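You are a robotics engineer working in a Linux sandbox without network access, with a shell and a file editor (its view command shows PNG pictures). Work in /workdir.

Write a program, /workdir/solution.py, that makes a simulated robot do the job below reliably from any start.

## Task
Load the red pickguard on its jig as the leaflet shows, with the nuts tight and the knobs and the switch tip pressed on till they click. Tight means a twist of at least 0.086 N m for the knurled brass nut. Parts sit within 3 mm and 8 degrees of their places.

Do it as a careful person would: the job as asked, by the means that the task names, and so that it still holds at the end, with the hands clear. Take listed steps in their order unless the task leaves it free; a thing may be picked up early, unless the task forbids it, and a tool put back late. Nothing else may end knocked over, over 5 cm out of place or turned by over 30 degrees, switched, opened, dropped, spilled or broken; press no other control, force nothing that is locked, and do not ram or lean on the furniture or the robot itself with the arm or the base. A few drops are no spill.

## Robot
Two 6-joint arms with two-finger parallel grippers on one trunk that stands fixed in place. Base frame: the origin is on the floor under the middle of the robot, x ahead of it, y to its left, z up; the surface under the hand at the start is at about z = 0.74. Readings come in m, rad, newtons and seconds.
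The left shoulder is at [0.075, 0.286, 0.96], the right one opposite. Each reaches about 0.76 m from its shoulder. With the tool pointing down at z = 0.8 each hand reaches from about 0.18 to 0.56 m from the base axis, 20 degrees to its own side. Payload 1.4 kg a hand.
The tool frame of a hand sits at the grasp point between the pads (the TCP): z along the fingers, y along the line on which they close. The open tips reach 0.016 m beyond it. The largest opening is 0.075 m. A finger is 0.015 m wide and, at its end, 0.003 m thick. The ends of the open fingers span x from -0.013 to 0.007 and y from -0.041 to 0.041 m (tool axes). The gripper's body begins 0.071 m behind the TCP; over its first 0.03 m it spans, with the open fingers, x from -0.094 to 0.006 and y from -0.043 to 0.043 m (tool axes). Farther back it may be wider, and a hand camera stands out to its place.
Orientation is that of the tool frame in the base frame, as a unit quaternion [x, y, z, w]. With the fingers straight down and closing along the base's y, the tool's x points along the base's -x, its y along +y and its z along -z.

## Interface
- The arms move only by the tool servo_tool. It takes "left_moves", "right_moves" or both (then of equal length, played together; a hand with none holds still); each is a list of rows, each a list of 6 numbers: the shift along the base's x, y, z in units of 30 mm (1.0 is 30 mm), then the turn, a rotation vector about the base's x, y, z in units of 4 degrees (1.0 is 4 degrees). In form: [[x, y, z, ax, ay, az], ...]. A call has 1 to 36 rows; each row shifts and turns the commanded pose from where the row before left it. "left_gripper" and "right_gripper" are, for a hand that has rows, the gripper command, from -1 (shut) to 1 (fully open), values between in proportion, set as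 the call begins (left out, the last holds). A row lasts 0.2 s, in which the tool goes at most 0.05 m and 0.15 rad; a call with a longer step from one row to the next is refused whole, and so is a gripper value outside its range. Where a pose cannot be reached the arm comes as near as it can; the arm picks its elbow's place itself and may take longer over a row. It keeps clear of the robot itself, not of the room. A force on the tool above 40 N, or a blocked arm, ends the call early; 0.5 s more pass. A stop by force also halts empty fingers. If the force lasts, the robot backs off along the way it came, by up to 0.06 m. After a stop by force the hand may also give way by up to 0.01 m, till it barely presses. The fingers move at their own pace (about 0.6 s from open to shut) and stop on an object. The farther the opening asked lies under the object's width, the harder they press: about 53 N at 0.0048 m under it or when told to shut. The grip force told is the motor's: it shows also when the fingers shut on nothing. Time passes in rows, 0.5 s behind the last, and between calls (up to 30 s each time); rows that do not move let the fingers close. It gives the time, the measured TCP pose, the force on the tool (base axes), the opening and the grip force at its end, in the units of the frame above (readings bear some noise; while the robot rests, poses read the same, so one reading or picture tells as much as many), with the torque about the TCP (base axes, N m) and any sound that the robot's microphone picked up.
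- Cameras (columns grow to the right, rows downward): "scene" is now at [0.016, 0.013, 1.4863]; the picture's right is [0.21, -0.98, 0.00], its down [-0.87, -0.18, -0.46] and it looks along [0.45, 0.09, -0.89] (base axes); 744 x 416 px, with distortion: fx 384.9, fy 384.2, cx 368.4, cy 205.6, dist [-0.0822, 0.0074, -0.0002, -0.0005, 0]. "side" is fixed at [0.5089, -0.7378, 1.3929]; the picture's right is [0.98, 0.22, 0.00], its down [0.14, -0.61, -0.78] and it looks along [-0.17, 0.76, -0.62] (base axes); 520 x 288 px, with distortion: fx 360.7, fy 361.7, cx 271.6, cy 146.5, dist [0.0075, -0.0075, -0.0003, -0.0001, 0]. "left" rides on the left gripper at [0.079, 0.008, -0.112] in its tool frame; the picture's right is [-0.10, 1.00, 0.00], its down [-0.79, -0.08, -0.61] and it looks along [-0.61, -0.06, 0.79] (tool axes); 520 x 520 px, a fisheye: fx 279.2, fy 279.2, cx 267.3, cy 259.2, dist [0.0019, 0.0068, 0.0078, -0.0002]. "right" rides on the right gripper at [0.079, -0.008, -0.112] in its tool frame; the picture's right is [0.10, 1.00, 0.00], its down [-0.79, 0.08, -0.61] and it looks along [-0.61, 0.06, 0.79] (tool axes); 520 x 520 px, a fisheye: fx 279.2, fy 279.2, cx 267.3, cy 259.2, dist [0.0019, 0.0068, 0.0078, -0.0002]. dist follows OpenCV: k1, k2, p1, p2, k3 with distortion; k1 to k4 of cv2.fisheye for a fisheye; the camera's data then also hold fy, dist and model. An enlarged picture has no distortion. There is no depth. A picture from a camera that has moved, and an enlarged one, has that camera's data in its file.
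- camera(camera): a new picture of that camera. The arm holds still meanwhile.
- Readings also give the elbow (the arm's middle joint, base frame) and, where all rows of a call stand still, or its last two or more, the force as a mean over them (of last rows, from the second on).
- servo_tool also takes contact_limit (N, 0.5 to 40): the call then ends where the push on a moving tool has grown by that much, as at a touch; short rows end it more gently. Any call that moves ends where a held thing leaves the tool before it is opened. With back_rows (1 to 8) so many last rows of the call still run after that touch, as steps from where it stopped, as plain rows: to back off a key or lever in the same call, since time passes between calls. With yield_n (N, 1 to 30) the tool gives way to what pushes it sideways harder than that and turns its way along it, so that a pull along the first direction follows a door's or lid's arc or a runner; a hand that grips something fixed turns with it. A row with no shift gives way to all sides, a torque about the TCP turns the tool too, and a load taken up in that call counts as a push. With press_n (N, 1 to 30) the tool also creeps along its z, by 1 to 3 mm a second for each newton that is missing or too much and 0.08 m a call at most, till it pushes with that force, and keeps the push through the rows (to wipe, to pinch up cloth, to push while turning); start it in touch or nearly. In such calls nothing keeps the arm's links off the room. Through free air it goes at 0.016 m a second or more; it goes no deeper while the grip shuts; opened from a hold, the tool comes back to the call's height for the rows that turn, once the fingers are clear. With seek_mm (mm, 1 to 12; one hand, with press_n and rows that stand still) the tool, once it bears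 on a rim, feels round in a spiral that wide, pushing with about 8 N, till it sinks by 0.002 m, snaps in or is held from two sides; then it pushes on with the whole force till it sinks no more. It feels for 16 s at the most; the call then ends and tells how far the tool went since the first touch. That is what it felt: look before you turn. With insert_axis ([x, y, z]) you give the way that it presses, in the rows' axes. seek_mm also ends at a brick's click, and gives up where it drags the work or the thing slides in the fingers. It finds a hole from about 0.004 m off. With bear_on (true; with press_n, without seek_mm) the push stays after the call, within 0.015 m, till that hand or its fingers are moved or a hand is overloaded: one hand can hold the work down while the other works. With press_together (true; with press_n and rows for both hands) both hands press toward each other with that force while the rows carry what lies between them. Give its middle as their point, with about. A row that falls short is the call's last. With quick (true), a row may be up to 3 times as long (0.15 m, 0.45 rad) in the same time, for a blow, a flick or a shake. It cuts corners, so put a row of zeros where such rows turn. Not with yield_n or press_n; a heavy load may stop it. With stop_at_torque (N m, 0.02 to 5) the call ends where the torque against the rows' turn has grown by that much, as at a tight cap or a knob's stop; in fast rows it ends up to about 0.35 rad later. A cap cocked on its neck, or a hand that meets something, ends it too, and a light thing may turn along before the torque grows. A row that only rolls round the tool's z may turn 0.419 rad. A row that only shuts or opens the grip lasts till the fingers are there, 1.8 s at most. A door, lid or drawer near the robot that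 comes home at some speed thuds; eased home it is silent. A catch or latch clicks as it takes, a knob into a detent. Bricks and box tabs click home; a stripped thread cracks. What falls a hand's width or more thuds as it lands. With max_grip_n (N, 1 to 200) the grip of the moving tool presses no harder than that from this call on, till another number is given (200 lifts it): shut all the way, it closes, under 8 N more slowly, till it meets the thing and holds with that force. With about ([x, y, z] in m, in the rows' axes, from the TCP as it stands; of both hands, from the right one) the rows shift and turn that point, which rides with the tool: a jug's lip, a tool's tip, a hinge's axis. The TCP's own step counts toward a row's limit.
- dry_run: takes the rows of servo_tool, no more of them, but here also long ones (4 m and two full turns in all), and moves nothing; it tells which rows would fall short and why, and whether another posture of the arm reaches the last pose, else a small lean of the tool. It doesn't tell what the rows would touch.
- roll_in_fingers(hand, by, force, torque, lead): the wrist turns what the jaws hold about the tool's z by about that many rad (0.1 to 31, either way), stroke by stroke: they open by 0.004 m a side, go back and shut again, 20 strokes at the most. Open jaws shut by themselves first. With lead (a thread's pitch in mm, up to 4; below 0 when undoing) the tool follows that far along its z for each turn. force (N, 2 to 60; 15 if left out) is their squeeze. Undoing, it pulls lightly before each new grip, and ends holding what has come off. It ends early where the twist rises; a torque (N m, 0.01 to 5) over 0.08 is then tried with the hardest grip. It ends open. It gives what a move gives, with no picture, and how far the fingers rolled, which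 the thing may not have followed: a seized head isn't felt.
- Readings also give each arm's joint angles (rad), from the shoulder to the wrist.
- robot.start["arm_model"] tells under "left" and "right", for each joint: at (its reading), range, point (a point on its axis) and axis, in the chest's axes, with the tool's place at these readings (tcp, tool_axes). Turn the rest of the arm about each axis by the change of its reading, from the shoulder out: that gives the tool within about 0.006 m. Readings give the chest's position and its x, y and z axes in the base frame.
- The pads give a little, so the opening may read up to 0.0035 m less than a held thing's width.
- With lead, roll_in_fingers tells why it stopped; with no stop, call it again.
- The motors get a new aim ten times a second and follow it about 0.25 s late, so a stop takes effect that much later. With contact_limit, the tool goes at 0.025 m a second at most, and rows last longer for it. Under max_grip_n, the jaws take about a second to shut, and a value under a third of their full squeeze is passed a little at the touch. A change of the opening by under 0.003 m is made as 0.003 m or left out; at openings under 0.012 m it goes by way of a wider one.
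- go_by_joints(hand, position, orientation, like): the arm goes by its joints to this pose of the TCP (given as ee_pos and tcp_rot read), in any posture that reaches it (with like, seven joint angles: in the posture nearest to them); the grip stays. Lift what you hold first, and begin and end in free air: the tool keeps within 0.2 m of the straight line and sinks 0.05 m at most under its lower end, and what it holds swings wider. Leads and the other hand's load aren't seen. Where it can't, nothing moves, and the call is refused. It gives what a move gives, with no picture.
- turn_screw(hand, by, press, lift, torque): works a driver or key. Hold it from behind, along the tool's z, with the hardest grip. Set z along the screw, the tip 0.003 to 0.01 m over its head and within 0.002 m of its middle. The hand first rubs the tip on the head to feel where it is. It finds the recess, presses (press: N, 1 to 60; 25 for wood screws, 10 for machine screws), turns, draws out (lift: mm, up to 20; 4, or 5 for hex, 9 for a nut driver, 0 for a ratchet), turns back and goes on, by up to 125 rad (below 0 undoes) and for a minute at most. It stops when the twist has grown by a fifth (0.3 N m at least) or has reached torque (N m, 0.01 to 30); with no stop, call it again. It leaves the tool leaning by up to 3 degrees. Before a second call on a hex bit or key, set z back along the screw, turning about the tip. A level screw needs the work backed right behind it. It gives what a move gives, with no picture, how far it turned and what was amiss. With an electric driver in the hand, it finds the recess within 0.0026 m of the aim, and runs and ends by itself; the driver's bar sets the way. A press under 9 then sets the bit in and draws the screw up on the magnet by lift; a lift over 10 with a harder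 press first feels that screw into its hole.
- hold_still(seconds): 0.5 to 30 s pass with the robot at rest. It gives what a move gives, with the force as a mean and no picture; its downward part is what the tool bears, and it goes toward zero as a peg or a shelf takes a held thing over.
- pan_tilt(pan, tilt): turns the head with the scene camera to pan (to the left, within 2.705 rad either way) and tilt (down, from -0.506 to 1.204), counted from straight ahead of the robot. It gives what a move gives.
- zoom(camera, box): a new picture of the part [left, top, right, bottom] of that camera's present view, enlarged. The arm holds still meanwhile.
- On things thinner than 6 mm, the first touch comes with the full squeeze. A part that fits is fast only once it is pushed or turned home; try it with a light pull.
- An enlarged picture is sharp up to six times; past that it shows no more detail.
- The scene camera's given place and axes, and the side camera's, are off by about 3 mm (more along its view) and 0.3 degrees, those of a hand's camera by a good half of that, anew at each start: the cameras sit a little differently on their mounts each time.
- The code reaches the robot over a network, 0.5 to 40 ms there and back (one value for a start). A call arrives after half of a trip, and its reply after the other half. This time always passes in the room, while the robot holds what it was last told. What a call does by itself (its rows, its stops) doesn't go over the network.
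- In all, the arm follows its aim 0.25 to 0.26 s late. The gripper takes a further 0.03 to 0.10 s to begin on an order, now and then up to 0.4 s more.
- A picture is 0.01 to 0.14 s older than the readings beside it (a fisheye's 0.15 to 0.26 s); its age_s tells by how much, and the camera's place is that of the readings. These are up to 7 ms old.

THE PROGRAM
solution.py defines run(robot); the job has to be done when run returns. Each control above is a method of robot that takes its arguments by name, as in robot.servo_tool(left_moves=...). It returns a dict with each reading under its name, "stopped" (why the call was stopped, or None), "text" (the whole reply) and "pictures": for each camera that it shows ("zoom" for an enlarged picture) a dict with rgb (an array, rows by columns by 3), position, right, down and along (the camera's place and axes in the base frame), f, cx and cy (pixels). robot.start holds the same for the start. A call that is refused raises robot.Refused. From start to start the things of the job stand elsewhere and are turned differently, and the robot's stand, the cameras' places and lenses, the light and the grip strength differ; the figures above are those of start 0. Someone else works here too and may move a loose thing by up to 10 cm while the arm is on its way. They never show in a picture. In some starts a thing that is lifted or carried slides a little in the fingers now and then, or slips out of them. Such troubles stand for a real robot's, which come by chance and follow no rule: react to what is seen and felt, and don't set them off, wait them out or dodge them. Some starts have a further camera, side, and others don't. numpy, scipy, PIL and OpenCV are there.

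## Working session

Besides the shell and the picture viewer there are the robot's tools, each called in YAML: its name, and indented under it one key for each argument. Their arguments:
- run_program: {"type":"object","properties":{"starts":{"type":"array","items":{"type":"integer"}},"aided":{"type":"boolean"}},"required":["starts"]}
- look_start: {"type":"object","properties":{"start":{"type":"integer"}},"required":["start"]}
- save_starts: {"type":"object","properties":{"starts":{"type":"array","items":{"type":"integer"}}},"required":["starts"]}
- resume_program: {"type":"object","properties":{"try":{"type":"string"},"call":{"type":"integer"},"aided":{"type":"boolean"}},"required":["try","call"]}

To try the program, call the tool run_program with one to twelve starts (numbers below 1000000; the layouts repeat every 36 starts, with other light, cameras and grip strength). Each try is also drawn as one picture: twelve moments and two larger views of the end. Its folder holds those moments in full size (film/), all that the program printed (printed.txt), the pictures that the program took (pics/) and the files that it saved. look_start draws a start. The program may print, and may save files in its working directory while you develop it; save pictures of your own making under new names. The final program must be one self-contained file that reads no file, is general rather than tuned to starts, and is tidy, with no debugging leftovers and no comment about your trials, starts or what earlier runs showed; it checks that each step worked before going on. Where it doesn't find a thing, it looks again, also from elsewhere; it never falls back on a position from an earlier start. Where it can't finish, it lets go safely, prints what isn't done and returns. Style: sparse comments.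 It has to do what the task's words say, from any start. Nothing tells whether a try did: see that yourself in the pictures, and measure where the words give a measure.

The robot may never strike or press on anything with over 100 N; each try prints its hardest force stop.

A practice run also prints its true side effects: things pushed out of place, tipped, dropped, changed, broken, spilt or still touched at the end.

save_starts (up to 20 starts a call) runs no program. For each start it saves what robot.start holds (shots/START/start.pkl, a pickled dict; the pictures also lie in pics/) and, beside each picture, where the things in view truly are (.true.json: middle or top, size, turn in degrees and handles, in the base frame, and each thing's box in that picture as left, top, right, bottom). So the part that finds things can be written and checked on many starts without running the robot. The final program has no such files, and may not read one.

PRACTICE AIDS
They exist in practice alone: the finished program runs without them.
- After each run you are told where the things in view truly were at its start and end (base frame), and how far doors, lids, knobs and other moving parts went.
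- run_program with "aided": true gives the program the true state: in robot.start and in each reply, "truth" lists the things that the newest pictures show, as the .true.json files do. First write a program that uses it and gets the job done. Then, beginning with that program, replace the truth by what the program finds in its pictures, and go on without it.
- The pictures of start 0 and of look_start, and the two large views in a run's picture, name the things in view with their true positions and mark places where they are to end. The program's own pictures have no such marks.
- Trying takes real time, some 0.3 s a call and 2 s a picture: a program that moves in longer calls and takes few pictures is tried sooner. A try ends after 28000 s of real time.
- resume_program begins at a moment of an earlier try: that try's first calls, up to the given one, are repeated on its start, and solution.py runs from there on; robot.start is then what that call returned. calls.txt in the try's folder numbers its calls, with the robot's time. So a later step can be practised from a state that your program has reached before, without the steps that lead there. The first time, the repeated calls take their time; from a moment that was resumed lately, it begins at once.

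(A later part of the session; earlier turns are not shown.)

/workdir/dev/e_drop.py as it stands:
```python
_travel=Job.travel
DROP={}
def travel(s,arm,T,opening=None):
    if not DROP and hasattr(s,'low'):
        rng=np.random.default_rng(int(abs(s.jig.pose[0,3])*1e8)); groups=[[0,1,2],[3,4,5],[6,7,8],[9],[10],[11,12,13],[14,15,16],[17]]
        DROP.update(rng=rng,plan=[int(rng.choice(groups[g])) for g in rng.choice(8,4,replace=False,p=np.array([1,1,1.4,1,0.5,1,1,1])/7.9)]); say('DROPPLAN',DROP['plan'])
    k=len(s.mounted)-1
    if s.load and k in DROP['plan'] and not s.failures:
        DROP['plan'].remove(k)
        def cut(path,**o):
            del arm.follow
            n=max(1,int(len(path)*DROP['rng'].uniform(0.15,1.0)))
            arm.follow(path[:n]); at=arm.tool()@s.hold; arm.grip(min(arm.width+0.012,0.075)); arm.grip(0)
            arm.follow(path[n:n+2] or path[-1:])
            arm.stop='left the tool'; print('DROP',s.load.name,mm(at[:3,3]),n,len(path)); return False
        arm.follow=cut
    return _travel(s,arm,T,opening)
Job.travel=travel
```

run_program:
  starts: [144,109,146,147,148,149,150,151,152,117,122,125]

```text
start 144: the program ran to its end; ended at 1731 s after 986 calls; force stops 0; side effects: none; picture: runs/041_start144/film.png
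truly, at the start (base frame, m): red pickguard middle [0.336, 0.334, 0.763], turned -89.0 degrees; bare single coil middle [0.489, -0.122, 0.749], turned -69.0 degrees; cream coil cover middle [0.674, -0.242, 0.749], turned 7.0 degrees; new potentiometer middle [0.387, -0.071, 0.758], turned 92.0 degrees; bare single coil middle [0.433, -0.094, 0.749], turned -97.0 degrees; cream coil cover middle [0.468, -0.241, 0.749], turned -102.0 degrees; new potentiometer middle [0.18, -0.272, 0.758], turned -175.0 degrees; bare single coil middle [0.295, -0.294, 0.749], turned 91.0 degrees; cream coil cover middle [0.355, -0.145, 0.749], turned -92.0 degrees; new potentiometer middle [0.402, -0.261, 0.758], turned -156.0 degrees; green blade switch middle [0.195, 0.403, 0.763], turned -89.0 degrees; knurled brass nut middle [0.251, -0.253, 0.742], turned -164.0 degrees; chrome dome knob middle [0.316, -0.182, 0.749], turned -19.0 degrees; knurled brass nut middle [0.194, -0.032, 0.742], turned 162.0 degrees; chrome dome knob middle [0.25, -0.186, 0.749], turned -86.0 degrees; knurled brass nut middle [0.17, -0.149, 0.742], turned 170.0 degrees
truly, at the end (base frame, m): red pickguard middle [0.372, 0.083, 0.777], turned -91.0 degrees; bare single coil middle [0.335, 0.118, 0.771], turned -100.0 degrees; cream coil cover middle [0.335, 0.119, 0.774], turned 80.0 degrees; new potentiometer middle [0.29, 0.033, 0.78], turned -89.0 degrees; bare single coil middle [0.395, 0.118, 0.771], turned -90.0 degrees; cream coil cover middle [0.395, 0.118, 0.774], turned 89.0 degrees; new potentiometer middle [0.335, 0.043, 0.78], turned -93.0 degrees; bare single coil middle [0.455, 0.118, 0.771], turned -91.0 degrees; cream coil cover middle [0.456, 0.118, 0.774], turned -91.0 degrees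; new potentiometer middle [0.255, 0.007, 0.78], turned -90.0 degrees; green blade switch middle [0.387, 0.027, 0.769], turned -140.0 degrees; knurled brass nut middle [0.335, 0.046, 0.781], turned -172.0 degrees; chrome dome knob middle [0.316, -0.182, 0.749], turned -19.0 degrees; knurled brass nut middle [0.194, -0.032, 0.742], turned 162.0 degrees; chrome dome knob middle [0.25, -0.186, 0.749], turned -86.0 degrees; knurled brass nut middle [0.17, -0.149, 0.742], turned 170.0 degrees
384 DROP pot [298.9, 33.9, 833.3] 27 39
384 Trouble: the left arm was stopped on its way
391 Trouble: the pot is not where it was
812 Trouble: the right arm was stopped on its way
844 Trouble: the right arm was stopped on its way
878 Trouble: the nut is not where it was
911 Trouble: the nut is not where it was
958 Trouble: the left arm was stopped on its way
_of
    return Grasps(*map(np.array, zip(*rows)))
TypeError: Grasps.__new__() missing 3 required positional arguments: 'poses', 'widths', and 'costs'

986 1731 real 2029 cpu 412

start 109: the program ran to its end; ended at 2167 s after 1557 calls; force stops 0; side effects: none; picture: runs/041_start109/film.png
truly, at the start (base frame, m): red pickguard middle [0.422, 0.382, 0.763], turned -90.0 degrees; bare single coil middle [0.55, -0.064, 0.749], turned -104.0 degrees; cream coil cover middle [0.369, -0.038, 0.749], turned -79.0 degrees; new potentiometer middle [0.487, -0.099, 0.758], turned 79.0 degrees; bare single coil middle [0.633, -0.134, 0.749], turned -113.0 degrees; cream coil cover middle [0.531, -0.196, 0.749], turned -96.0 degrees; new potentiometer middle [0.226, 0.188, 0.758], turned 21.0 degrees; bare single coil middle [0.414, -0.043, 0.749], turned -86.0 degrees; cream coil cover middle [0.335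, -0.175, 0.749], turned 104.0 degrees; new potentiometer middle [0.244, 0.058, 0.758], turned -98.0 degrees; green blade switch middle [0.236, 0.428, 0.763], turned 55.0 degrees; knurled brass nut middle [0.281, -0.168, 0.756], turned 115.0 degrees; chrome dome knob middle [0.28, -0.229, 0.749], turned -93.0 degrees; knurled brass nut middle [0.449, -0.142, 0.742], turned -27.0 degrees; chrome dome knob middle [0.235, -0.225, 0.749], turned 170.0 degrees; knurled brass nut middle [0.237, -0.003, 0.742], turned -96.0 degrees
truly, at the end (base frame, m): red pickguard middle [0.423, 0.134, 0.777], turned -90.0 degrees; bare single coil middle [0.445, 0.169, 0.771], turned -91.0 degrees; cream coil cover middle [0.446, 0.169, 0.774], turned -91.0 degrees; new potentiometer middle [0.305, 0.057, 0.78], turned -94.0 degrees; bare single coil middle [0.386, 0.169, 0.771], turned 80.0 degrees; cream coil cover middle [0.386, 0.169, 0.774], turned -101.0 degrees; new potentiometer middle [0.34, 0.083, 0.78], turned -93.0 degrees; bare single coil middle [0.505, 0.168, 0.771], turned -91.0 degrees; cream coil cover middle [0.506, 0.169, 0.774], turned 89.0 degrees; new potentiometer middle [0.385, 0.092, 0.78], turned -92.0 degrees; green blade switch middle [0.437, 0.076, 0.769], turned 40.0 degrees; knurled brass nut middle [0.34, 0.086, 0.781], turned -123.0 degrees; chrome dome knob middle [0.34, 0.086, 0.793], turned -138.0 degrees; chrome dome knob middle [0.385, 0.096, 0.793], turned -85.0 degrees; knurled brass nut middle [0.385, 0.096, 0.781], turned -32.0 degrees; chrome dome knob middle [0.306, 0.06, 0.793], turned -128.0 degrees
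150 DROP coil [540.0, -61.4, 786.7] 4 16
150 Trouble: the right arm was stopped on its way
418 DROP pot [317.2, 150.8, 797.3] 14 26
418 Trouble: the left arm was stopped on its way
604 DROP switch [435.3, 72.5, 792.7] 22 23
604 Trouble: the left arm was stopped on its way
1106 Trouble: the nut is not where it was
1557 Done: the pickguard is loaded.
1557 2167 real 2219 cpu 202

start 146: the program ran to its end; ended at 3032 s after 2198 calls; force stops 0; side effects: none; picture: runs/041_start146/film.png
truly, at the start (base frame, m): red pickguard middle [0.461, 0.425, 0.763], turned -85.0 degrees; bare single coil middle [0.565, 0.009, 0.749], turned -112.0 degrees; cream coil cover middle [0.74, -0.095, 0.749], turned 71.0 degrees; new potentiometer middle [0.275, 0.084, 0.758], turned -39.0 degrees; bare single coil middle [0.545, -0.103, 0.749], turned 164.0 degrees; cream coil cover middle [0.395, -0.191, 0.749], turned 0.0 degrees; new potentiometer middle [0.66, -0.087, 0.758], turned -77.0 degrees; bare single coil middle [0.482, -0.004, 0.749], turned -87.0 degrees; cream coil cover middle [0.534, -0.186, 0.749], turned 167.0 degrees; new potentiometer middle [0.362, -0.04, 0.758], turned 126.0 degrees; green blade switch middle [0.316, 0.485, 0.763], turned -85.0 degrees; knurled brass nut middle [0.425, 0.028, 0.742], turned -96.0 degrees; chrome dome knob middle [0.451, -0.078, 0.749], turned -75.0 degrees; knurled brass nut middle [0.288, 0.189, 0.742], turned 142.0 degrees; chrome dome knob middle [0.352, -0.098, 0.749], turned 168.0 degrees; knurled brass nut middle [0.381, 0.005, 0.742], turned -125.0 degrees
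truly, at the end (base frame, m): red pickguard middle [0.472, 0.185, 0.777], turned -90.0 degrees; bare single coil middle [0.435, 0.219, 0.771], turned -101.0 degrees; cream coil cover middle [0.435, 0.219, 0.774], turned 80.0 degrees; new potentiometer middle [0.435, 0.143, 0.78], turned -90.0 degrees; bare single coil middle [0.495, 0.219, 0.771], turned 89.0 degrees; cream coil cover middle [0.555, 0.219, 0.774], turned 90.0 degrees; new potentiometer middle [0.355, 0.107, 0.78], turned -94.0 degrees; bare single coil middle [0.555, 0.219, 0.771], turned -90.0 degrees; cream coil cover middle [0.495, 0.219, 0.774], turned 90.0 degrees; new potentiometer middle [0.39, 0.133, 0.78], turned -91.0 degrees; green blade switch middle [0.488, 0.127, 0.769], turned -140.0 degrees; knurled brass nut middle [0.356, 0.11, 0.781], turned -31.0 degrees; chrome dome knob middle [0.39, 0.136, 0.793], turned -134.0 degrees; knurled brass nut middle [0.435, 0.146, 0.781], turned -132.0 degrees; chrome dome knob middle [0.435, 0.146, 0.793], turned 79.0 degrees; knurled brass nut middle [0.39, 0.136, 0.781], turned -32.0 degrees
125 DROP coil [531.5, 127.1, 803.4] 15 27
125 Trouble: the left arm was stopped on its way
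299 DROP cover [423.3, -32.7, 773.0] 14 15
299 Trouble: the right arm was stopped on its way
589 DROP switch [492.5, 185.3, 800.4] 16 22
589 Trouble: the left arm was stopped on its way
601 Trouble: the left arm was stopped
1395 DROP knob [400.5, 76.7, 805.8] 20 25
1395 Trouble: the right arm was stopped on its way
1428 Trouble: the knob is not where it was
1505 Trouble: the fingers did not close on the knob
1532 Trouble: the fingers did not close on the knob
1575 Trouble: the knob is not where it was
1643 Trouble: the knob is not to be found
1714 Trouble: the knob does not click
1718 Trouble: the knob is not where it was
2198 Done: the pickguard is loaded.
2198 3032 real 2932 cpu 422

start 147: the program ran to its end; ended at 1622 s after 869 calls; force stops 0; side effects: none; picture: runs/041_start147/film.png
truly, at the start (base frame, m): red pickguard middle [0.471, 0.296, 0.763], turned -86.0 degrees; bare single coil middle [0.594, -0.142, 0.749], turned -96.0 degrees; cream coil cover middle [0.569, -0.278, 0.749], turned 89.0 degrees; new potentiometer middle [0.62, -0.217, 0.758], turned 160.0 degrees; bare single coil middle [0.536, -0.153, 0.749], turned -75.0 degrees; cream coil cover middle [0.62, -0.338, 0.749], turned 117.0 degrees; new potentiometer middle [0.438, -0.181, 0.758], turned -170.0 degrees; bare single coil middle [0.674, -0.241, 0.749], turned -88.0 degrees; cream coil cover middle [0.51, -0.282, 0.749], turned -72.0 degrees; new potentiometer middle [0.274, -0.041, 0.758], turned -34.0 degrees; green blade switch middle [0.287, 0.372, 0.763], turned 126.0 degrees; knurled brass nut middle [0.344, -0.091, 0.742], turned 167.0 degrees; chrome dome knob middle [0.42, -0.253, 0.749], turned 99.0 degrees; knurled brass nut middle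 [0.487, -0.135, 0.742], turned -32.0 degrees; chrome dome knob middle [0.345, -0.306, 0.749], turned -103.0 degrees; knurled brass nut middle [0.432, -0.107, 0.742], turned 127.0 degrees
truly, at the end (base frame, m): red pickguard middle [0.471, 0.296, 0.763], turned -86.0 degrees; bare single coil middle [0.494, 0.069, 0.771], turned -90.0 degrees; cream coil cover middle [0.434, 0.069, 0.774], turned 80.0 degrees; new potentiometer middle [0.355, -0.043, 0.78], turned -89.0 degrees; bare single coil middle [0.555, 0.069, 0.771], turned 90.0 degrees; cream coil cover middle [0.494, 0.069, 0.774], turned -90.0 degrees; new potentiometer middle [0.39, -0.017, 0.78], turned -90.0 degrees; bare single coil middle [0.434, 0.069, 0.771], turned -100.0 degrees; cream coil cover middle [0.555, 0.069, 0.774], turned 90.0 degrees; new potentiometer middle [0.435, -0.007, 0.78], turned -92.0 degrees; green blade switch middle [0.378, -0.12, 0.746], turned 46.0 degrees; knurled brass nut middle [0.344, -0.091, 0.742], turned 167.0 degrees; chrome dome knob middle [0.42, -0.253, 0.749], turned 99.0 degrees; knurled brass nut middle [0.487, -0.135, 0.742], turned -32.0 degrees; chrome dome knob middle [0.345, -0.306, 0.749], turned -103.0 degrees; knurled brass nut middle [0.432, -0.107, 0.742], turned 127.0 degrees
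306 DROP cover [412.6, 115.4, 797.2] 18 27
306 Trouble: the right arm was stopped on its way
398 Trouble: the cover is not where it was
582 DROP switch [495.4, -14.9, 798.9] 19 23
582 Trouble: the left arm was stopped on its way
595 Trouble: the switch is not where it was
711 Trouble: the fingers did not close on the switch
760 Trouble: the fingers did not close on the switch
788 Trouble: the switch is not where it was
828 Trouble: the fingers did not close on the switch
864 Trouble: the fingers did not close on the switch
864 Stopped: the fingers did not close on the switch
869 Not done: switch, pickguard, nut, nut, nut, knob, knob, knob, switch tip
869 1622 real 1998 cpu 504

start 148: the program ran to its end; ended at 850 s after 605 calls; force stops 0; side effects: none; picture: runs/041_start148/film.png
truly, at the start (base frame, m): red pickguard middle [0.476, 0.254, 0.763], turned -96.0 degrees; bare single coil middle [0.61, -0.137, 0.749], turned 95.0 degrees; cream coil cover middle [0.295, -0.072, 0.749], turned 62.0 degrees; new potentiometer middle [0.504, -0.182, 0.758], turned -162.0 degrees; bare single coil middle [0.399, -0.218, 0.749], turned 30.0 degrees; cream coil cover middle [0.485, -0.26, 0.749], turned -103.0 degrees; new potentiometer middle [0.315, -0.338, 0.758], turned 8.0 degrees; bare single coil middle [0.4, -0.318, 0.749], turned -45.0 degrees; cream coil cover middle [0.597, -0.275, 0.749], turned -174.0 degrees; new potentiometer middle [0.378, -0.119, 0.758], turned 137.0 degrees; green blade switch middle [0.278, 0.125, 0.763], turned 25.0 degrees; knurled brass nut middle [0.531, -0.313, 0.742], turned -39.0 degrees; chrome dome knob middle [0.559, -0.204, 0.749], turned -117.0 degrees; knurled brass nut middle [0.554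, -0.119, 0.742], turned 158.0 degrees; chrome dome knob middle [0.265, -0.171, 0.749], turned 37.0 degrees; knurled brass nut middle [0.291, 0.048, 0.742], turned -72.0 degrees
truly, at the end (base frame, m): red pickguard middle [0.48, 0.202, 0.774], turned -95.0 degrees; bare single coil middle [0.434, 0.069, 0.771], turned 80.0 degrees; cream coil cover middle [0.555, 0.07, 0.774], turned -90.0 degrees; new potentiometer middle [0.355, -0.043, 0.78], turned -90.0 degrees; bare single coil middle [0.555, 0.07, 0.771], turned 90.0 degrees; cream coil cover middle [0.494, 0.069, 0.774], turned -90.0 degrees; new potentiometer middle [0.435, -0.007, 0.78], turned -93.0 degrees; bare single coil middle [0.495, 0.069, 0.771], turned 90.0 degrees; cream coil cover middle [0.434, 0.068, 0.774], turned -100.0 degrees; new potentiometer middle [0.39, -0.017, 0.78], turned -92.0 degrees; green blade switch middle [0.486, -0.023, 0.769], turned -140.0 degrees; knurled brass nut middle [0.531, -0.313, 0.742], turned -39.0 degrees; chrome dome knob middle [0.559, -0.204, 0.749], turned -117.0 degrees; chrome dome knob middle [0.265, -0.171, 0.749], turned 37.0 degrees; knurled brass nut middle [0.291, 0.048, 0.742], turned -72.0 degrees; chrome dome knob middle [0.262, -0.298, 0.749], turned -41.0 degrees
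429 Trouble: the pot is not where it was
505 DROP switch [486.0, -26.0, 823.5] 35 38
505 Trouble: the left arm was stopped on its way
546 DROP pickguard [481.2, 197.8, 868.5] 8 20
546 Trouble: the left arm was stopped on its way
560 Trouble: the pickguard is out of reach
569 Trouble: the pickguard is out of reach
578 Trouble: the pickguard is out of reach
587 Trouble: the pickguard is out of reach
596 Trouble: the pickguard is out of reach
605 Trouble: the pickguard is out of reach
605 Stopped: the pickguard is out of reach
605 Not done: pickguard, nut, nut, nut, knob, knob, knob, switch tip
605 799 real 933 cpu 125

start 149: the program ran to its end; ended at 2654 s after 1968 calls; force stops 0; side effects: none; picture: runs/041_start149/film.png
truly, at the start (base frame, m): red pickguard middle [0.382, 0.466, 0.763], turned -92.0 degrees; bare single coil middle [0.463, -0.194, 0.749], turned 176.0 degrees; cream coil cover middle [0.472, -0.109, 0.749], turned -98.0 degrees; new potentiometer middle [0.491, -0.037, 0.758], turned 51.0 degrees; bare single coil middle [0.577, -0.126, 0.749], turned 144.0 degrees; cream coil cover middle [0.315, -0.019, 0.749], turned -173.0 degrees; new potentiometer middle [0.193, -0.162, 0.758], turned 85.0 degrees; bare single coil middle [0.367, 0.048, 0.749], turned -2.0 degrees; cream coil cover middle [0.359, -0.176, 0.749], turned -118.0 degrees; new potentiometer middle [0.404, -0.009, 0.758], turned 61.0 degrees; green blade switch middle [0.174, 0.515, 0.763], turned 43.0 degrees; knurled brass nut middle [0.428, -0.134, 0.742], turned 12.0 degrees; chrome dome knob middle [0.248, -0.18, 0.749], turned 65.0 degrees; knurled brass nut middle [0.284, 0.037, 0.742], turned 142.0 degrees; chrome dome knob middle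 [0.571, -0.045, 0.749], turned -32.0 degrees; knurled brass nut middle [0.261, -0.082, 0.742], turned 155.0 degrees
truly, at the end (base frame, m): red pickguard middle [0.371, 0.185, 0.782], turned -89.0 degrees; bare single coil middle [0.394, 0.219, 0.771], turned 90.0 degrees; cream coil cover middle [0.334, 0.219, 0.774], turned -99.0 degrees; new potentiometer middle [0.254, 0.107, 0.781], turned -89.0 degrees; bare single coil middle [0.335, 0.219, 0.771], turned -100.0 degrees; cream coil cover middle [0.454, 0.22, 0.774], turned -90.0 degrees; new potentiometer middle [0.335, 0.143, 0.784], turned -93.0 degrees; bare single coil middle [0.455, 0.22, 0.771], turned -90.0 degrees; cream coil cover middle [0.394, 0.22, 0.774], turned -90.0 degrees; new potentiometer middle [0.29, 0.133, 0.782], turned -93.0 degrees; green blade switch middle [0.401, 0.106, 0.777], turned 61.0 degrees; knurled brass nut middle [0.254, 0.11, 0.781], turned 46.0 degrees; chrome dome knob middle [0.334, 0.146, 0.797], turned -26.0 degrees; knurled brass nut middle [0.29, 0.136, 0.782], turned 158.0 degrees; chrome dome knob middle [0.254, 0.11, 0.794], turned 11.0 degrees; knurled brass nut middle [0.335, 0.146, 0.784], turned -117.0 degrees
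258 DROP cover [425.6, -51.2, 780.0] 5 16
258 Trouble: the left arm was stopped on its way
371 DROP pot [304.8, 77.5, 810.5] 33 47
371 Trouble: the left arm was stopped on its way
547 DROP switch [379.9, 128.6, 797.1] 22 24
547 Trouble: the left arm was stopped on its way
612 Trouble: the pickguard does not sit in its place
1429 DROP knob [368.3, 11.1, 784.1] 4 10
1429 Trouble: the right arm was stopped on its way
1670 Trouble: the switch tip does not click
1730 Trouble: the switch tip does not click
1789 Trouble: the switch tip does not click
1845 Trouble: the switch tip does not click
1895 Trouble: the switch tip does not click
1944 Trouble: the switch tip does not click
1966 Trouble: the switch tip does not click
1966 Stopped: the switch tip does not click
1968 Not done: switch tip
1968 2654 real 2805 cpu 237

start 150: the program ran to its end; ended at 1515 s after 836 calls; force stops 0; side effects: none; picture: runs/041_start150/film.png
truly, at the start (base frame, m): red pickguard middle [0.422, 0.332, 0.763], turned -90.0 degrees; bare single coil middle [0.538, -0.105, 0.749], turned -90.0 degrees; cream coil cover middle [0.623, -0.239, 0.749], turned -86.0 degrees; new potentiometer middle [0.353, -0.122, 0.758], turned 93.0 degrees; bare single coil middle [0.571, -0.225, 0.749], turned -115.0 degrees; cream coil cover middle [0.487, -0.245, 0.749], turned -109.0 degrees; new potentiometer middle [0.384, -0.293, 0.758], turned 117.0 degrees; bare single coil middle [0.46, -0.121, 0.749], turned 29.0 degrees; cream coil cover middle [0.314, -0.289, 0.749], turned 105.0 degrees; new potentiometer middle [0.281, -0.044, 0.758], turned 49.0 degrees; green blade switch middle [0.216, 0.121, 0.763], turned -69.0 degrees; knurled brass nut middle [0.384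, -0.215, 0.742], turned -79.0 degrees; chrome dome knob middle [0.418, -0.232, 0.749], turned -14.0 degrees; knurled brass nut middle [0.214, -0.066, 0.742], turned 53.0 degrees; chrome dome knob middle [0.315, -0.181, 0.749], turned -102.0 degrees; knurled brass nut middle [0.433, -0.188, 0.742], turned 137.0 degrees
truly, at the end (base frame, m): red pickguard middle [0.422, 0.332, 0.763], turned -90.0 degrees; bare single coil middle [0.445, 0.12, 0.771], turned -90.0 degrees; cream coil cover middle [0.385, 0.119, 0.774], turned -100.0 degrees; new potentiometer middle [0.34, 0.033, 0.78], turned -91.0 degrees; bare single coil middle [0.385, 0.119, 0.771], turned -100.0 degrees; cream coil cover middle [0.444, 0.12, 0.774], turned -90.0 degrees; new potentiometer middle [0.305, 0.007, 0.78], turned -88.0 degrees; bare single coil middle [0.504, 0.119, 0.771], turned 90.0 degrees; cream coil cover middle [0.504, 0.119, 0.774], turned 90.0 degrees; new potentiometer middle [0.385, 0.042, 0.78], turned -90.0 degrees; green blade switch middle [0.483, -0.106, 0.746], turned 177.0 degrees; knurled brass nut middle [0.384, -0.215, 0.742], turned -79.0 degrees; chrome dome knob middle [0.418, -0.232, 0.749], turned -14.0 degrees; knurled brass nut middle [0.214, -0.066, 0.742], turned 53.0 degrees; chrome dome knob middle [0.315, -0.181, 0.749], turned -102.0 degrees; knurled brass nut middle [0.433, -0.188, 0.742], turned 137.0 degrees
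183 DROP coil [388.4, 120.8, 797.1] 18 20
183 Trouble: the right arm was stopped on its way
501 DROP switch [346.6, 59.7, 827.2] 11 21
501 Trouble: the left arm was stopped on its way
600 Trouble: the fingers did not close on the switch
630 Trouble: the fingers did not close on the switch
703 Trouble: the fingers don't get round the switch
748 Trouble: the fingers did not close on the switch
797 Trouble: the switch is not where it was
830 Trouble: the fingers did not close on the switch
830 Stopped: the fingers did not close on the switch
836 Not done: switch, pickguard, nut, nut, nut, knob, knob, knob, switch tip
836 1515 real 1743 cpu 383

start 151: the program ran to its end; ended at 2031 s after 1436 calls; force stops 0; side effects: none; picture: runs/041_start151/film.png
truly, at the start (base frame, m): red pickguard middle [0.422, 0.232, 0.763], turned -90.0 degrees; bare single coil middle [0.464, -0.174, 0.749], turned -161.0 degrees; cream coil cover middle [0.361, -0.31, 0.749], turned -3.0 degrees; new potentiometer middle [0.24, -0.075, 0.758], turned 118.0 degrees; bare single coil middle [0.676, -0.303, 0.749], turned -73.0 degrees; cream coil cover middle [0.551, -0.389, 0.749], turned 147.0 degrees; new potentiometer middle [0.366, -0.174, 0.758], turned 42.0 degrees; bare single coil middle [0.445, -0.356, 0.749], turned -83.0 degrees; cream coil cover middle [0.357, -0.247, 0.749], turned 118.0 degrees; new potentiometer middle [0.231, -0.134, 0.758], turned 5.0 degrees; green blade switch middle [0.242, 0.218, 0.763], turned 133.0 degrees; knurled brass nut middle [0.259, 0.111, 0.742], turned -11.0 degrees; chrome dome knob middle [0.367, -0.382, 0.749], turned 103.0 degrees; knurled brass nut middle [0.422, -0.226, 0.742], turned -160.0 degrees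; chrome dome knob middle [0.273, -0.354, 0.749], turned 100.0 degrees; knurled brass nut middle [0.297, -0.162, 0.742], turned 34.0 degrees
truly, at the end (base frame, m): red pickguard middle [0.423, -0.016, 0.777], turned -90.0 degrees; bare single coil middle [0.445, 0.019, 0.771], turned -91.0 degrees; cream coil cover middle [0.506, 0.018, 0.774], turned 89.0 degrees; new potentiometer middle [0.385, -0.057, 0.78], turned -93.0 degrees; bare single coil middle [0.385, 0.019, 0.771], turned -100.0 degrees; cream coil cover middle [0.386, 0.019, 0.774], turned -101.0 degrees; new potentiometer middle [0.305, -0.093, 0.78], turned -93.0 degrees; bare single coil middle [0.505, 0.018, 0.771], turned 89.0 degrees; cream coil cover middle [0.446, 0.019, 0.774], turned 89.0 degrees; new potentiometer middle [0.34, -0.067, 0.78], turned -92.0 degrees; green blade switch middle [0.438, -0.073, 0.769], turned 40.0 degrees; knurled brass nut middle [0.385, -0.054, 0.781], turned -46.0 degrees; chrome dome knob middle [0.385, -0.054, 0.793], turned 15.0 degrees; knurled brass nut middle [0.305, -0.09, 0.781], turned -13.0 degrees; chrome dome knob middle [0.34, -0.064, 0.793], turned -86.0 degrees; knurled brass nut middle [0.34, -0.064, 0.781], turned 169.0 degrees
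190 DROP cover [362.7, -232.9, 796.9] 5 34
190 Trouble: the right arm was stopped on its way
327 DROP pot [334.9, -61.4, 805.0] 16 24
327 Trouble: the right arm was stopped on its way
630 DROP nut [381.1, -52.8, 823.0] 14 15
630 Trouble: the right arm was stopped on its way
1182 DROP knob [361.3, -261.9, 791.7] 6 14
1182 Trouble: the right arm was stopped on its way
1436 Done: the pickguard is loaded.
1436 2031 real 2129 cpu 209

start 152: the program ran to its end; ended at 2660 s after 2080 calls; force stops 0; side effects: none; picture: runs/041_start152/film.png
truly, at the start (base frame, m): red pickguard middle [0.467, 0.322, 0.763], turned -89.0 degrees; bare single coil middle [0.605, -0.148, 0.749], turned -93.0 degrees; cream coil cover middle [0.558, -0.275, 0.749], turned -141.0 degrees; new potentiometer middle [0.493, -0.122, 0.758], turned -141.0 degrees; bare single coil middle [0.708, -0.219, 0.749], turned 47.0 degrees; cream coil cover middle [0.277, -0.005, 0.749], turned 86.0 degrees; new potentiometer middle [0.276, 0.073, 0.758], turned -158.0 degrees; bare single coil middle [0.395, -0.083, 0.749], turned -79.0 degrees; cream coil cover middle [0.557, -0.18, 0.749], turned -88.0 degrees; new potentiometer middle [0.412, -0.281, 0.758], turned -168.0 degrees; green blade switch middle [0.29, 0.344, 0.763], turned 85.0 degrees; knurled brass nut middle [0.273, 0.231, 0.742], turned 107.0 degrees; chrome dome knob middle [0.292, -0.289, 0.749], turned 123.0 degrees; knurled brass nut middle [0.44, -0.177, 0.742], turned -41.0 degrees; chrome dome knob middle [0.399, -0.159, 0.749], turned 70.0 degrees; knurled brass nut middle [0.366, -0.209, 0.742], turned 148.0 degrees
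truly, at the end (base frame, m): red pickguard middle [0.472, 0.084, 0.777], turned -90.0 degrees; bare single coil middle [0.496, 0.119, 0.771], turned -90.0 degrees; cream coil cover middle [0.435, 0.119, 0.774], turned -100.0 degrees; new potentiometer middle [0.355, 0.006, 0.78], turned -92.0 degrees; bare single coil middle [0.435, 0.119, 0.771], turned -100.0 degrees; cream coil cover middle [0.555, 0.119, 0.774], turned -90.0 degrees; new potentiometer middle [0.435, 0.043, 0.78], turned -92.0 degrees; bare single coil middle [0.555, 0.119, 0.771], turned -90.0 degrees; cream coil cover middle [0.495, 0.119, 0.774], turned -90.0 degrees; new potentiometer middle [0.39, 0.033, 0.78], turned -93.0 degrees; green blade switch middle [0.487, 0.026, 0.769], turned -140.0 degrees; knurled brass nut middle [0.435, 0.046, 0.781], turned 170.0 degrees; chrome dome knob middle [0.435, 0.046, 0.793], turned -102.0 degrees; knurled brass nut middle [0.355, 0.01, 0.781], turned 27.0 degrees; chrome dome knob middle [0.39, 0.036, 0.793], turned 33.0 degrees; knurled brass nut middle [0.39, 0.036, 0.781], turned -72.0 degrees
514 DROP pot [465.1, -83.7, 787.6] 6 17
514 Trouble: the right arm was stopped on its way
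658 DROP pickguard [475.8, 256.3, 843.8] 7 18
658 Trouble: the left arm was stopped on its way
1173 DROP nut [383.1, -122.3, 785.5] 12 38
1173 Trouble: the right arm was stopped on its way
1481 DROP knob [408.6, -49.4, 797.2] 5 9
1481 Trouble: the right arm was stopped on its way
2064 Trouble: the switch tip does not go into its place
2066 Trouble: there is no room to put the switch tip down
2068 Trouble: there is no room to put the switch tip down
2070 Trouble: there is no room to put the switch tip down
2072 Trouble: there is no room to put the switch tip down
2074 Trouble: the left arm was stopped
2075 Trouble: a pose is out of reach
2075 Stopped: a pose is out of reach
2076 Trouble: a pose is out of reach
2078 Trouble: a pose is out of reach
2080 Not done: switch tip
2080 2660 real 2628 cpu 210

start 117: the program ran to its end; ended at 2217 s after 1045 calls; force stops 0; side effects: none; picture: runs/041_start117/film.png
truly, at the start (base frame, m): red pickguard middle [0.519, 0.225, 0.763], turned -81.0 degrees; bare single coil middle [0.598, -0.203, 0.749], turned -98.0 degrees; cream coil cover middle [0.726, -0.347, 0.749], turned -92.0 degrees; new potentiometer middle [0.333, -0.112, 0.758], turned 82.0 degrees; bare single coil middle [0.537, -0.193, 0.749], turned -87.0 degrees; cream coil cover middle [0.53, -0.282, 0.749], turned 34.0 degrees; new potentiometer middle [0.322, 0.002, 0.758], turned 155.0 degrees; bare single coil middle [0.454, -0.298, 0.749], turned -101.0 degrees; cream coil cover middle [0.603, -0.394, 0.749], turned 1.0 degrees; new potentiometer middle [0.372, -0.351, 0.758], turned 1.0 degrees; green blade switch middle [0.324, 0.257, 0.763], turned -120.0 degrees; knurled brass nut middle [0.326, -0.364, 0.742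], turned -88.0 degrees; chrome dome knob middle [0.402, -0.284, 0.749], turned 42.0 degrees; knurled brass nut middle [0.339, 0.068, 0.742], turned -36.0 degrees; chrome dome knob middle [0.436, -0.163, 0.749], turned 74.0 degrees; knurled brass nut middle [0.598, -0.284, 0.742], turned 9.0 degrees
truly, at the end (base frame, m): red pickguard middle [0.519, 0.225, 0.763], turned -81.0 degrees; bare single coil middle [0.485, 0.02, 0.771], turned -100.0 degrees; cream coil cover middle [0.545, 0.019, 0.774], turned 90.0 degrees; new potentiometer middle [0.333, -0.112, 0.758], turned 82.0 degrees; bare single coil middle [0.545, 0.019, 0.771], turned -90.0 degrees; cream coil cover middle [0.651, 0.009, 0.779], turned 76.0 degrees; new potentiometer middle [0.322, 0.002, 0.758], turned 155.0 degrees; bare single coil middle [0.604, 0.019, 0.771], turned -90.0 degrees; cream coil cover middle [0.605, 0.019, 0.774], turned 90.0 degrees; new potentiometer middle [0.372, -0.351, 0.758], turned 1.0 degrees; green blade switch middle [0.324, 0.257, 0.763], turned -120.0 degrees; knurled brass nut middle [0.326, -0.364, 0.742], turned -88.0 degrees; chrome dome knob middle [0.402, -0.284, 0.749], turned 42.0 degrees; knurled brass nut middle [0.339, 0.068, 0.742], turned -36.0 degrees; chrome dome knob middle [0.436, -0.163, 0.749], turned 74.0 degrees; chrome dome knob middle [0.499, -0.186, 0.749], turned 95.0 degrees
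179 DROP coil [501.6, -8.7, 810.1] 11 16
179 Trouble: the right arm was stopped on its way
192 Trouble: the coil is not where it was
267 DROP cover [605.9, -12.5, 810.1] 13 18
267 Trouble: the right arm was stopped on its way
278 Trouble: the cover is not where it was
305 Trouble: the right arm was stopped
309 Trouble: the right arm was stopped
380 Trouble: the fingers don't get round the cover
478 Trouble: the cover is not where it was
553 Trouble: the left arm was stopped
579 Trouble: the left arm was stopped
674 Trouble: the cover is not to be found
766 Trouble: the cover is not to be found
858 Trouble: the cover is not to be found
950 Trouble: the cover is not to be found
1042 Trouble: the cover is not to be found
1042 Stopped: the cover is not to be found
1045 Not done: cover, pot, pot, pot, switch, pickguard, nut, nut, nut, knob, knob, knob, switch tip
1045 2217 real 2297 cpu 569

start 122: the program ran to its end; ended at 1723 s after 896 calls; force stops 0; side effects: none; picture: runs/041_start122/film.png
truly, at the start (base frame, m): red pickguard middle [0.418, 0.28, 0.763], turned -95.0 degrees; bare single coil middle [0.313, -0.18, 0.749], turned -101.0 degrees; cream coil cover middle [0.676, -0.314, 0.749], turned 151.0 degrees; new potentiometer middle [0.29, -0.32, 0.758], turned 137.0 degrees; bare single coil middle [0.494, -0.16, 0.749], turned -84.0 degrees; cream coil cover middle [0.518, -0.301, 0.749], turned -57.0 degrees; new potentiometer middle [0.373, -0.117, 0.758], turned -81.0 degrees; bare single coil middle [0.438, -0.181, 0.749], turned -105.0 degrees; cream coil cover middle [0.668, -0.2, 0.749], turned 167.0 degrees; new potentiometer middle [0.383, -0.33, 0.758], turned 15.0 degrees; green blade switch middle [0.239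, 0.12, 0.763], turned -67.0 degrees; knurled brass nut middle [0.253, -0.095, 0.742], turned 28.0 degrees; chrome dome knob middle [0.443, -0.26, 0.749], turned 146.0 degrees; knurled brass nut middle [0.246, 0.01, 0.742], turned -166.0 degrees; chrome dome knob middle [0.371, -0.276, 0.749], turned 152.0 degrees; knurled brass nut middle [0.22, 0.048, 0.742], turned 68.0 degrees
truly, at the end (base frame, m): red pickguard middle [0.418, 0.28, 0.763], turned -95.0 degrees; bare single coil middle [0.504, 0.069, 0.771], turned -90.0 degrees; cream coil cover middle [0.385, 0.069, 0.774], turned -100.0 degrees; new potentiometer middle [0.305, -0.043, 0.78], turned -92.0 degrees; bare single coil middle [0.384, 0.069, 0.771], turned -100.0 degrees; cream coil cover middle [0.504, 0.069, 0.774], turned 90.0 degrees; new potentiometer middle [0.337, -0.234, 0.758], turned -106.0 degrees; bare single coil middle [0.444, 0.069, 0.771], turned -90.0 degrees; cream coil cover middle [0.444, 0.069, 0.774], turned -90.0 degrees; new potentiometer middle [0.34, -0.017, 0.78], turned -93.0 degrees; green blade switch middle [0.369, -0.177, 0.746], turned 163.0 degrees; knurled brass nut middle [0.253, -0.095, 0.742], turned 28.0 degrees; chrome dome knob middle [0.443, -0.26, 0.749], turned 146.0 degrees; knurled brass nut middle [0.246, 0.01, 0.742], turned -166.0 degrees; chrome dome knob middle [0.371, -0.276, 0.749], turned 152.0 degrees; knurled brass nut middle [0.22, 0.048, 0.742], turned 68.0 degrees
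94 DROP coil [434.1, -61.6, 800.8] 9 18
94 Trouble: the left arm was stopped on its way
240 DROP cover [529.5, -125.6, 792.2] 16 33
240 Trouble: the right arm was stopped on its way
377 DROP pot [398.6, -36.8, 793.4] 20 23
377 Trouble: the right arm was stopped on its way
384 Trouble: the pot is not where it was
571 DROP switch [369.7, 25.0, 814.8] 11 20
571 Trouble: the left arm was stopped on its way
601 Trouble: the switch is not where it was
633 Trouble: the fingers did not close on the switch
724 Trouble: the switch is not where it was
790 Trouble: the fingers did not close on the switch
846 Trouble: the fingers did not close on the switch
891 Trouble: the fingers did not close on the switch
891 Stopped: the fingers did not close on the switch
896 Not done: switch, pickguard, nut, nut, nut, knob, knob, knob, switch tip
896 1722 real 2103 cpu 525

start 125: the program ran to its end; ended at 3075 s after 2188 calls; force stops 0; side effects: none; picture: runs/041_start125/film.png
truly, at the start (base frame, m): red pickguard middle [0.522, 0.432, 0.763], turned -90.0 degrees; bare single coil middle [0.651, -0.033, 0.749], turned -96.0 degrees; cream coil cover middle [0.644, -0.161, 0.749], turned -113.0 degrees; new potentiometer middle [0.531, -0.139, 0.758], turned -131.0 degrees; bare single coil middle [0.576, -0.045, 0.749], turned -5.0 degrees; cream coil cover middle [0.577, -0.169, 0.749], turned -88.0 degrees; new potentiometer middle [0.459, 0.018, 0.758], turned -45.0 degrees; bare single coil middle [0.777, -0.084, 0.749], turned 121.0 degrees; cream coil cover middle [0.472, -0.177, 0.749], turned 73.0 degrees; new potentiometer middle [0.579, 0.017, 0.758], turned 59.0 degrees; green blade switch middle [0.343, 0.502, 0.763], turned 96.0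 degrees; knurled brass nut middle [0.322, -0.141, 0.742], turned 20.0 degrees; chrome dome knob middle [0.313, -0.052, 0.749], turned 47.0 degrees; chrome dome knob middle [0.433, -0.113, 0.749], turned -94.0 degrees; knurled brass nut middle [0.407, 0.027, 0.742], turned -18.0 degrees; chrome dome knob middle [0.431, -0.072, 0.749], turned -27.0 degrees
truly, at the end (base frame, m): red pickguard middle [0.522, 0.184, 0.777], turned -90.0 degrees; bare single coil middle [0.545, 0.219, 0.771], turned -90.0 degrees; cream coil cover middle [0.485, 0.219, 0.774], turned -100.0 degrees; new potentiometer middle [0.44, 0.133, 0.78], turned -90.0 degrees; bare single coil middle [0.605, 0.219, 0.771], turned 89.0 degrees; cream coil cover middle [0.545, 0.219, 0.774], turned -90.0 degrees; new potentiometer middle [0.485, 0.143, 0.78], turned -90.0 degrees; bare single coil middle [0.485, 0.22, 0.771], turned 79.0 degrees; cream coil cover middle [0.605, 0.219, 0.774], turned 89.0 degrees; new potentiometer middle [0.405, 0.107, 0.78], turned -92.0 degrees; green blade switch middle [0.536, 0.127, 0.769], turned 40.0 degrees; knurled brass nut middle [0.485, 0.146, 0.781], turned -14.0 degrees; chrome dome knob middle [0.485, 0.146, 0.793], turned -31.0 degrees; chrome dome knob middle [0.405, 0.11, 0.793], turned 161.0 degrees; knurled brass nut middle [0.44, 0.136, 0.781], turned 73.0 degrees; chrome dome knob middle [0.44, 0.136, 0.793], turned -86.0 degrees
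88 Trouble: the left arm was stopped on its way
252 DROP coil [655.8, -96.3, 752.3] 1 9
252 Trouble: the right arm was stopped on its way
443 DROP cover [457.0, 30.4, 795.0] 13 22
443 Trouble: the right arm was stopped on its way
626 DROP pot [479.6, 131.4, 801.8] 11 16
626 Trouble: the left arm was stopped on its way
633 Trouble: the pot is not where it was
1561 DROP knob [412.1, 64.4, 795.2] 9 17
1561 Trouble: the left arm was stopped on its way
1726 Trouble: the switch tip is not where it was
2093 Trouble: the switch tip does not go into its place
2097 Trouble: the left arm was stopped on its way
2188 Done: the pickguard is loaded.
2188 3076 real 2817 cpu 280
```

```bash
cd /workdir/dev; tar czf bak/r041.tgz p*.py d_log.py d_spy.py e_drop.py
cat tr.sh; ./tr.sh 041_start152 1730 1850 170 | grep -v "fit match\|settle\|fit see_held" | head -70
```

```text
#!/bin/bash
# tr.sh RUN FROM TO [width]
awk -v a=$2 -v b=$3 '$1>=a && $1<=b' /workdir/runs/$1/trace.txt | sed -E 's/ +/ /g; s/, /,/g; s/^([0-9]+) [0-9]+ /\1 /' | cut -c1-${4:-170}
1738 feel False 0.6,-0.6,3.0 1.2,-0.3,2.8 0.8,-0.1,2.7 1.7,-0.5,2.8 0.9,-0.2,2.1 0.9,-0.2,2.2 0.9,-0.2,2.2 1.0,-0.3,2.2 0.9,-0.5,2.2 1.0,-0.5,2.2 1.0,-0.5,2.2 1.1,-0.7,2.
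1739 descend (1) f 4 above 1.2 z 26.9 F [-0.7,0.6,5.5] 
1740 descend (1) f 8 above 1.5 z 26.4 F [0.5,-0.6,11.3] 
1741 descend (1) f 12 above 0.7 z 25.1 F [-0.7,0.6,13.5] 
1742 fit fit_mounted sup 0.67 n 63 [-1.3,0.3,-2.1] [0.0,0.0,0.1]
1743 fit fit_mounted sup 0.59 n 537 [-1.4,0.3,-2.8] [0.1,0.1,-0.0]
1743 see_held sup 0.70 n 13 [-0.0,0.1,0.0] [-0.1,-0.1,0.0]
1743 sight (2) part-point [1.0,-1.6,4.3] -4.1
1744 move (1) [-0.1,-0.8,3.3] [-0.4,-0.1,0.0]
1745 move (1) [0.9,0.4,0.4] [0.0,-0.0,0.3]
1754 touch (9) True [-0.2,0.3,-3.9] [0.2,0.7,0.6]
1756 fit fit_mounted sup 0.72 n 61 [0.2,-0.9,0.9] [-0.0,-0.0,0.2]
1757 fit fit_mounted sup 0.58 n 532 [0.1,-0.9,0.5] [-0.1,-0.1,0.1]
1757 see_held sup 0.72 n 13 [-0.0,-0.1,0.0] [-0.0,-0.2,-0.0]
1757 sight (3) part-point [3.5,-0.1,-4.5] -4.3
1758 move (1) [-1.0,0.8,-1.9] [0.2,0.2,0.1]
1758 gauge [2.2,0.1,-3.9]
1759 move (1) [1.3,0.1,0.7] [-0.3,-0.3,0.4]
1765 fit fit_mounted sup 0.68 n 76 [0.5,-0.1,1.0] [-0.0,0.0,0.1]
1766 fit fit_mounted sup 0.59 n 569 [0.4,-0.2,0.4] [-0.0,0.0,0.0]
1766 see_held sup 0.50 n 14 [0.3,0.0,0.2] [0.0,-0.2,-0.0]
1766 fit refit sup 0.55 n 19 [0.0,-0.0,-0.0] [0.0,0.0,-0.0]
1766 sight (3) part-point [0.9,-0.3,3.2] -4.4
1783 feel False -0.1,0.1,-0.4 0.0,-0.0,-0.6 0.3,-0.2,-0.7 0.2,-0.2,-0.9 0.7,-0.6,-0.7 0.5,-0.5,-0.8 0.5,-0.4,-0.9 0.4,-0.4,-0.9 0.0,-0.2,-0.9 0.2,-0.6,-0.8 -0.1,-0.2,-1.2
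1784 descend (1) f 4 above 0.9 z 21.2 F [0.3,0.6,6.7] 
1785 descend (1) f 8 above 1.2 z 20.5 F [0.3,-0.6,12.2] 
1786 descend (1) f 12 above 1.0 z 19.4 F [0.1,0.2,13.9] 
1787 fit fit_mounted sup 0.70 n 60 [-1.2,0.8,-2.5] [0.0,0.0,0.2]
1788 fit fit_mounted sup 0.59 n 526 [-1.2,0.7,-3.2] [0.0,0.1,0.1]
1788 see_held sup 0.52 n 14 [-0.0,0.0,0.0] [-0.0,-0.1,0.0]
1788 sight (2) part-point [0.6,0.2,-0.9] -4.3
1789 move (1) [0.6,-0.7,2.2] [-0.2,-0.3,-0.0]
1790 move (1) [-0.7,0.7,-1.5] [0.1,0.1,-0.1]
1793 fit fit_mounted sup 0.64 n 74 [-0.1,-0.4,1.2] [-0.0,-0.0,0.2]
1794 fit fit_mounted sup 0.58 n 564 [-0.3,-0.6,0.5] [-0.0,-0.1,-0.1]
1794 see_held sup 0.70 n 12 [-0.5,-0.3,-1.5] [0.2,-7.1,-0.0]
1794 fit refit sup 0.49 n 25 [0.2,-0.2,-0.0] [0.0,0.0,0.1]
1794 sight (3) part-point [2.7,0.6,4.0] -4.5
1809 feel False 0.0,-0.0,0.9 0.1,-0.1,0.5 0.2,-0.1,0.3 -0.0,-0.1,0.0 0.2,-0.2,0.0 0.1,-0.2,0.0 0.0,-0.1,0.0 -0.0,-0.1,-0.0 -0.0,-0.1,-0.0 -0.1,-0.2,-0.0 -0.1,-0.2,-0.0 -0
1810 descend (1) f 4 above 1.3 z 21.9 F [0.1,0.7,6.7] 
1811 descend (1) f 8 above 0.9 z 20.8 F [0.4,-0.1,10.2] 
1812 descend (1) f 12 above 0.9 z 19.7 F [1.0,0.1,15.0] 
1813 fit fit_mounted sup 0.66 n 65 [-0.8,0.8,-3.1] [0.0,0.0,0.2]
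1814 fit fit_mounted sup 0.57 n 539 [-0.8,0.8,-3.6] [0.0,0.1,0.1]
1814 see_held sup 0.59 n 12 [0.0,0.0,-0.0] [0.1,0.1,0.0]
1814 sight (2) part-point [0.5,0.8,-0.2] -4.7
1815 move (1) [-0.0,-0.7,0.5] [-0.2,-0.0,0.1]
1816 move (1) [1.0,0.4,0.6] [0.2,-0.2,0.1]
1822 touch (6) True [-0.2,0.0,-0.1] [0.1,0.7,0.2]
1824 fit fit_mounted sup 0.66 n 62 [-0.4,-0.8,-0.1] [-0.0,0.0,0.1]
1825 fit fit_mounted sup 0.62 n 521 [-0.5,-0.9,-0.6] [-0.2,-0.1,0.0]
1825 see_held sup 0.71 n 12 [0.1,0.1,0.0] [0.1,0.1,0.0]
1825 sight (3) part-point [3.9,-0.4,0.5] -4.7
1826 move (1) [-0.1,-0.0,0.2] [0.1,0.2,0.2]
1826 gauge [-0.2,0.0,0.5]
1827 move (1) [2.2,1.0,1.3] [0.3,-0.4,0.0]
1834 fit fit_mounted sup 0.66 n 64 [-1.4,-0.9,0.4] [-0.0,0.0,0.1]
1835 fit fit_mounted sup 0.61 n 519 [-1.6,-1.2,-0.4] [-0.1,0.0,-0.0]
1835 see_held sup 0.68 n 12 [-0.0,-0.1,-0.1] [0.1,0.2,-0.0]
1835 fit refit sup 0.52 n 17 [0.2,0.0,0.0] [-0.0,0.0,0.0]
1835 sight (3) part-point [3.1,0.7,3.3] -4.6
```

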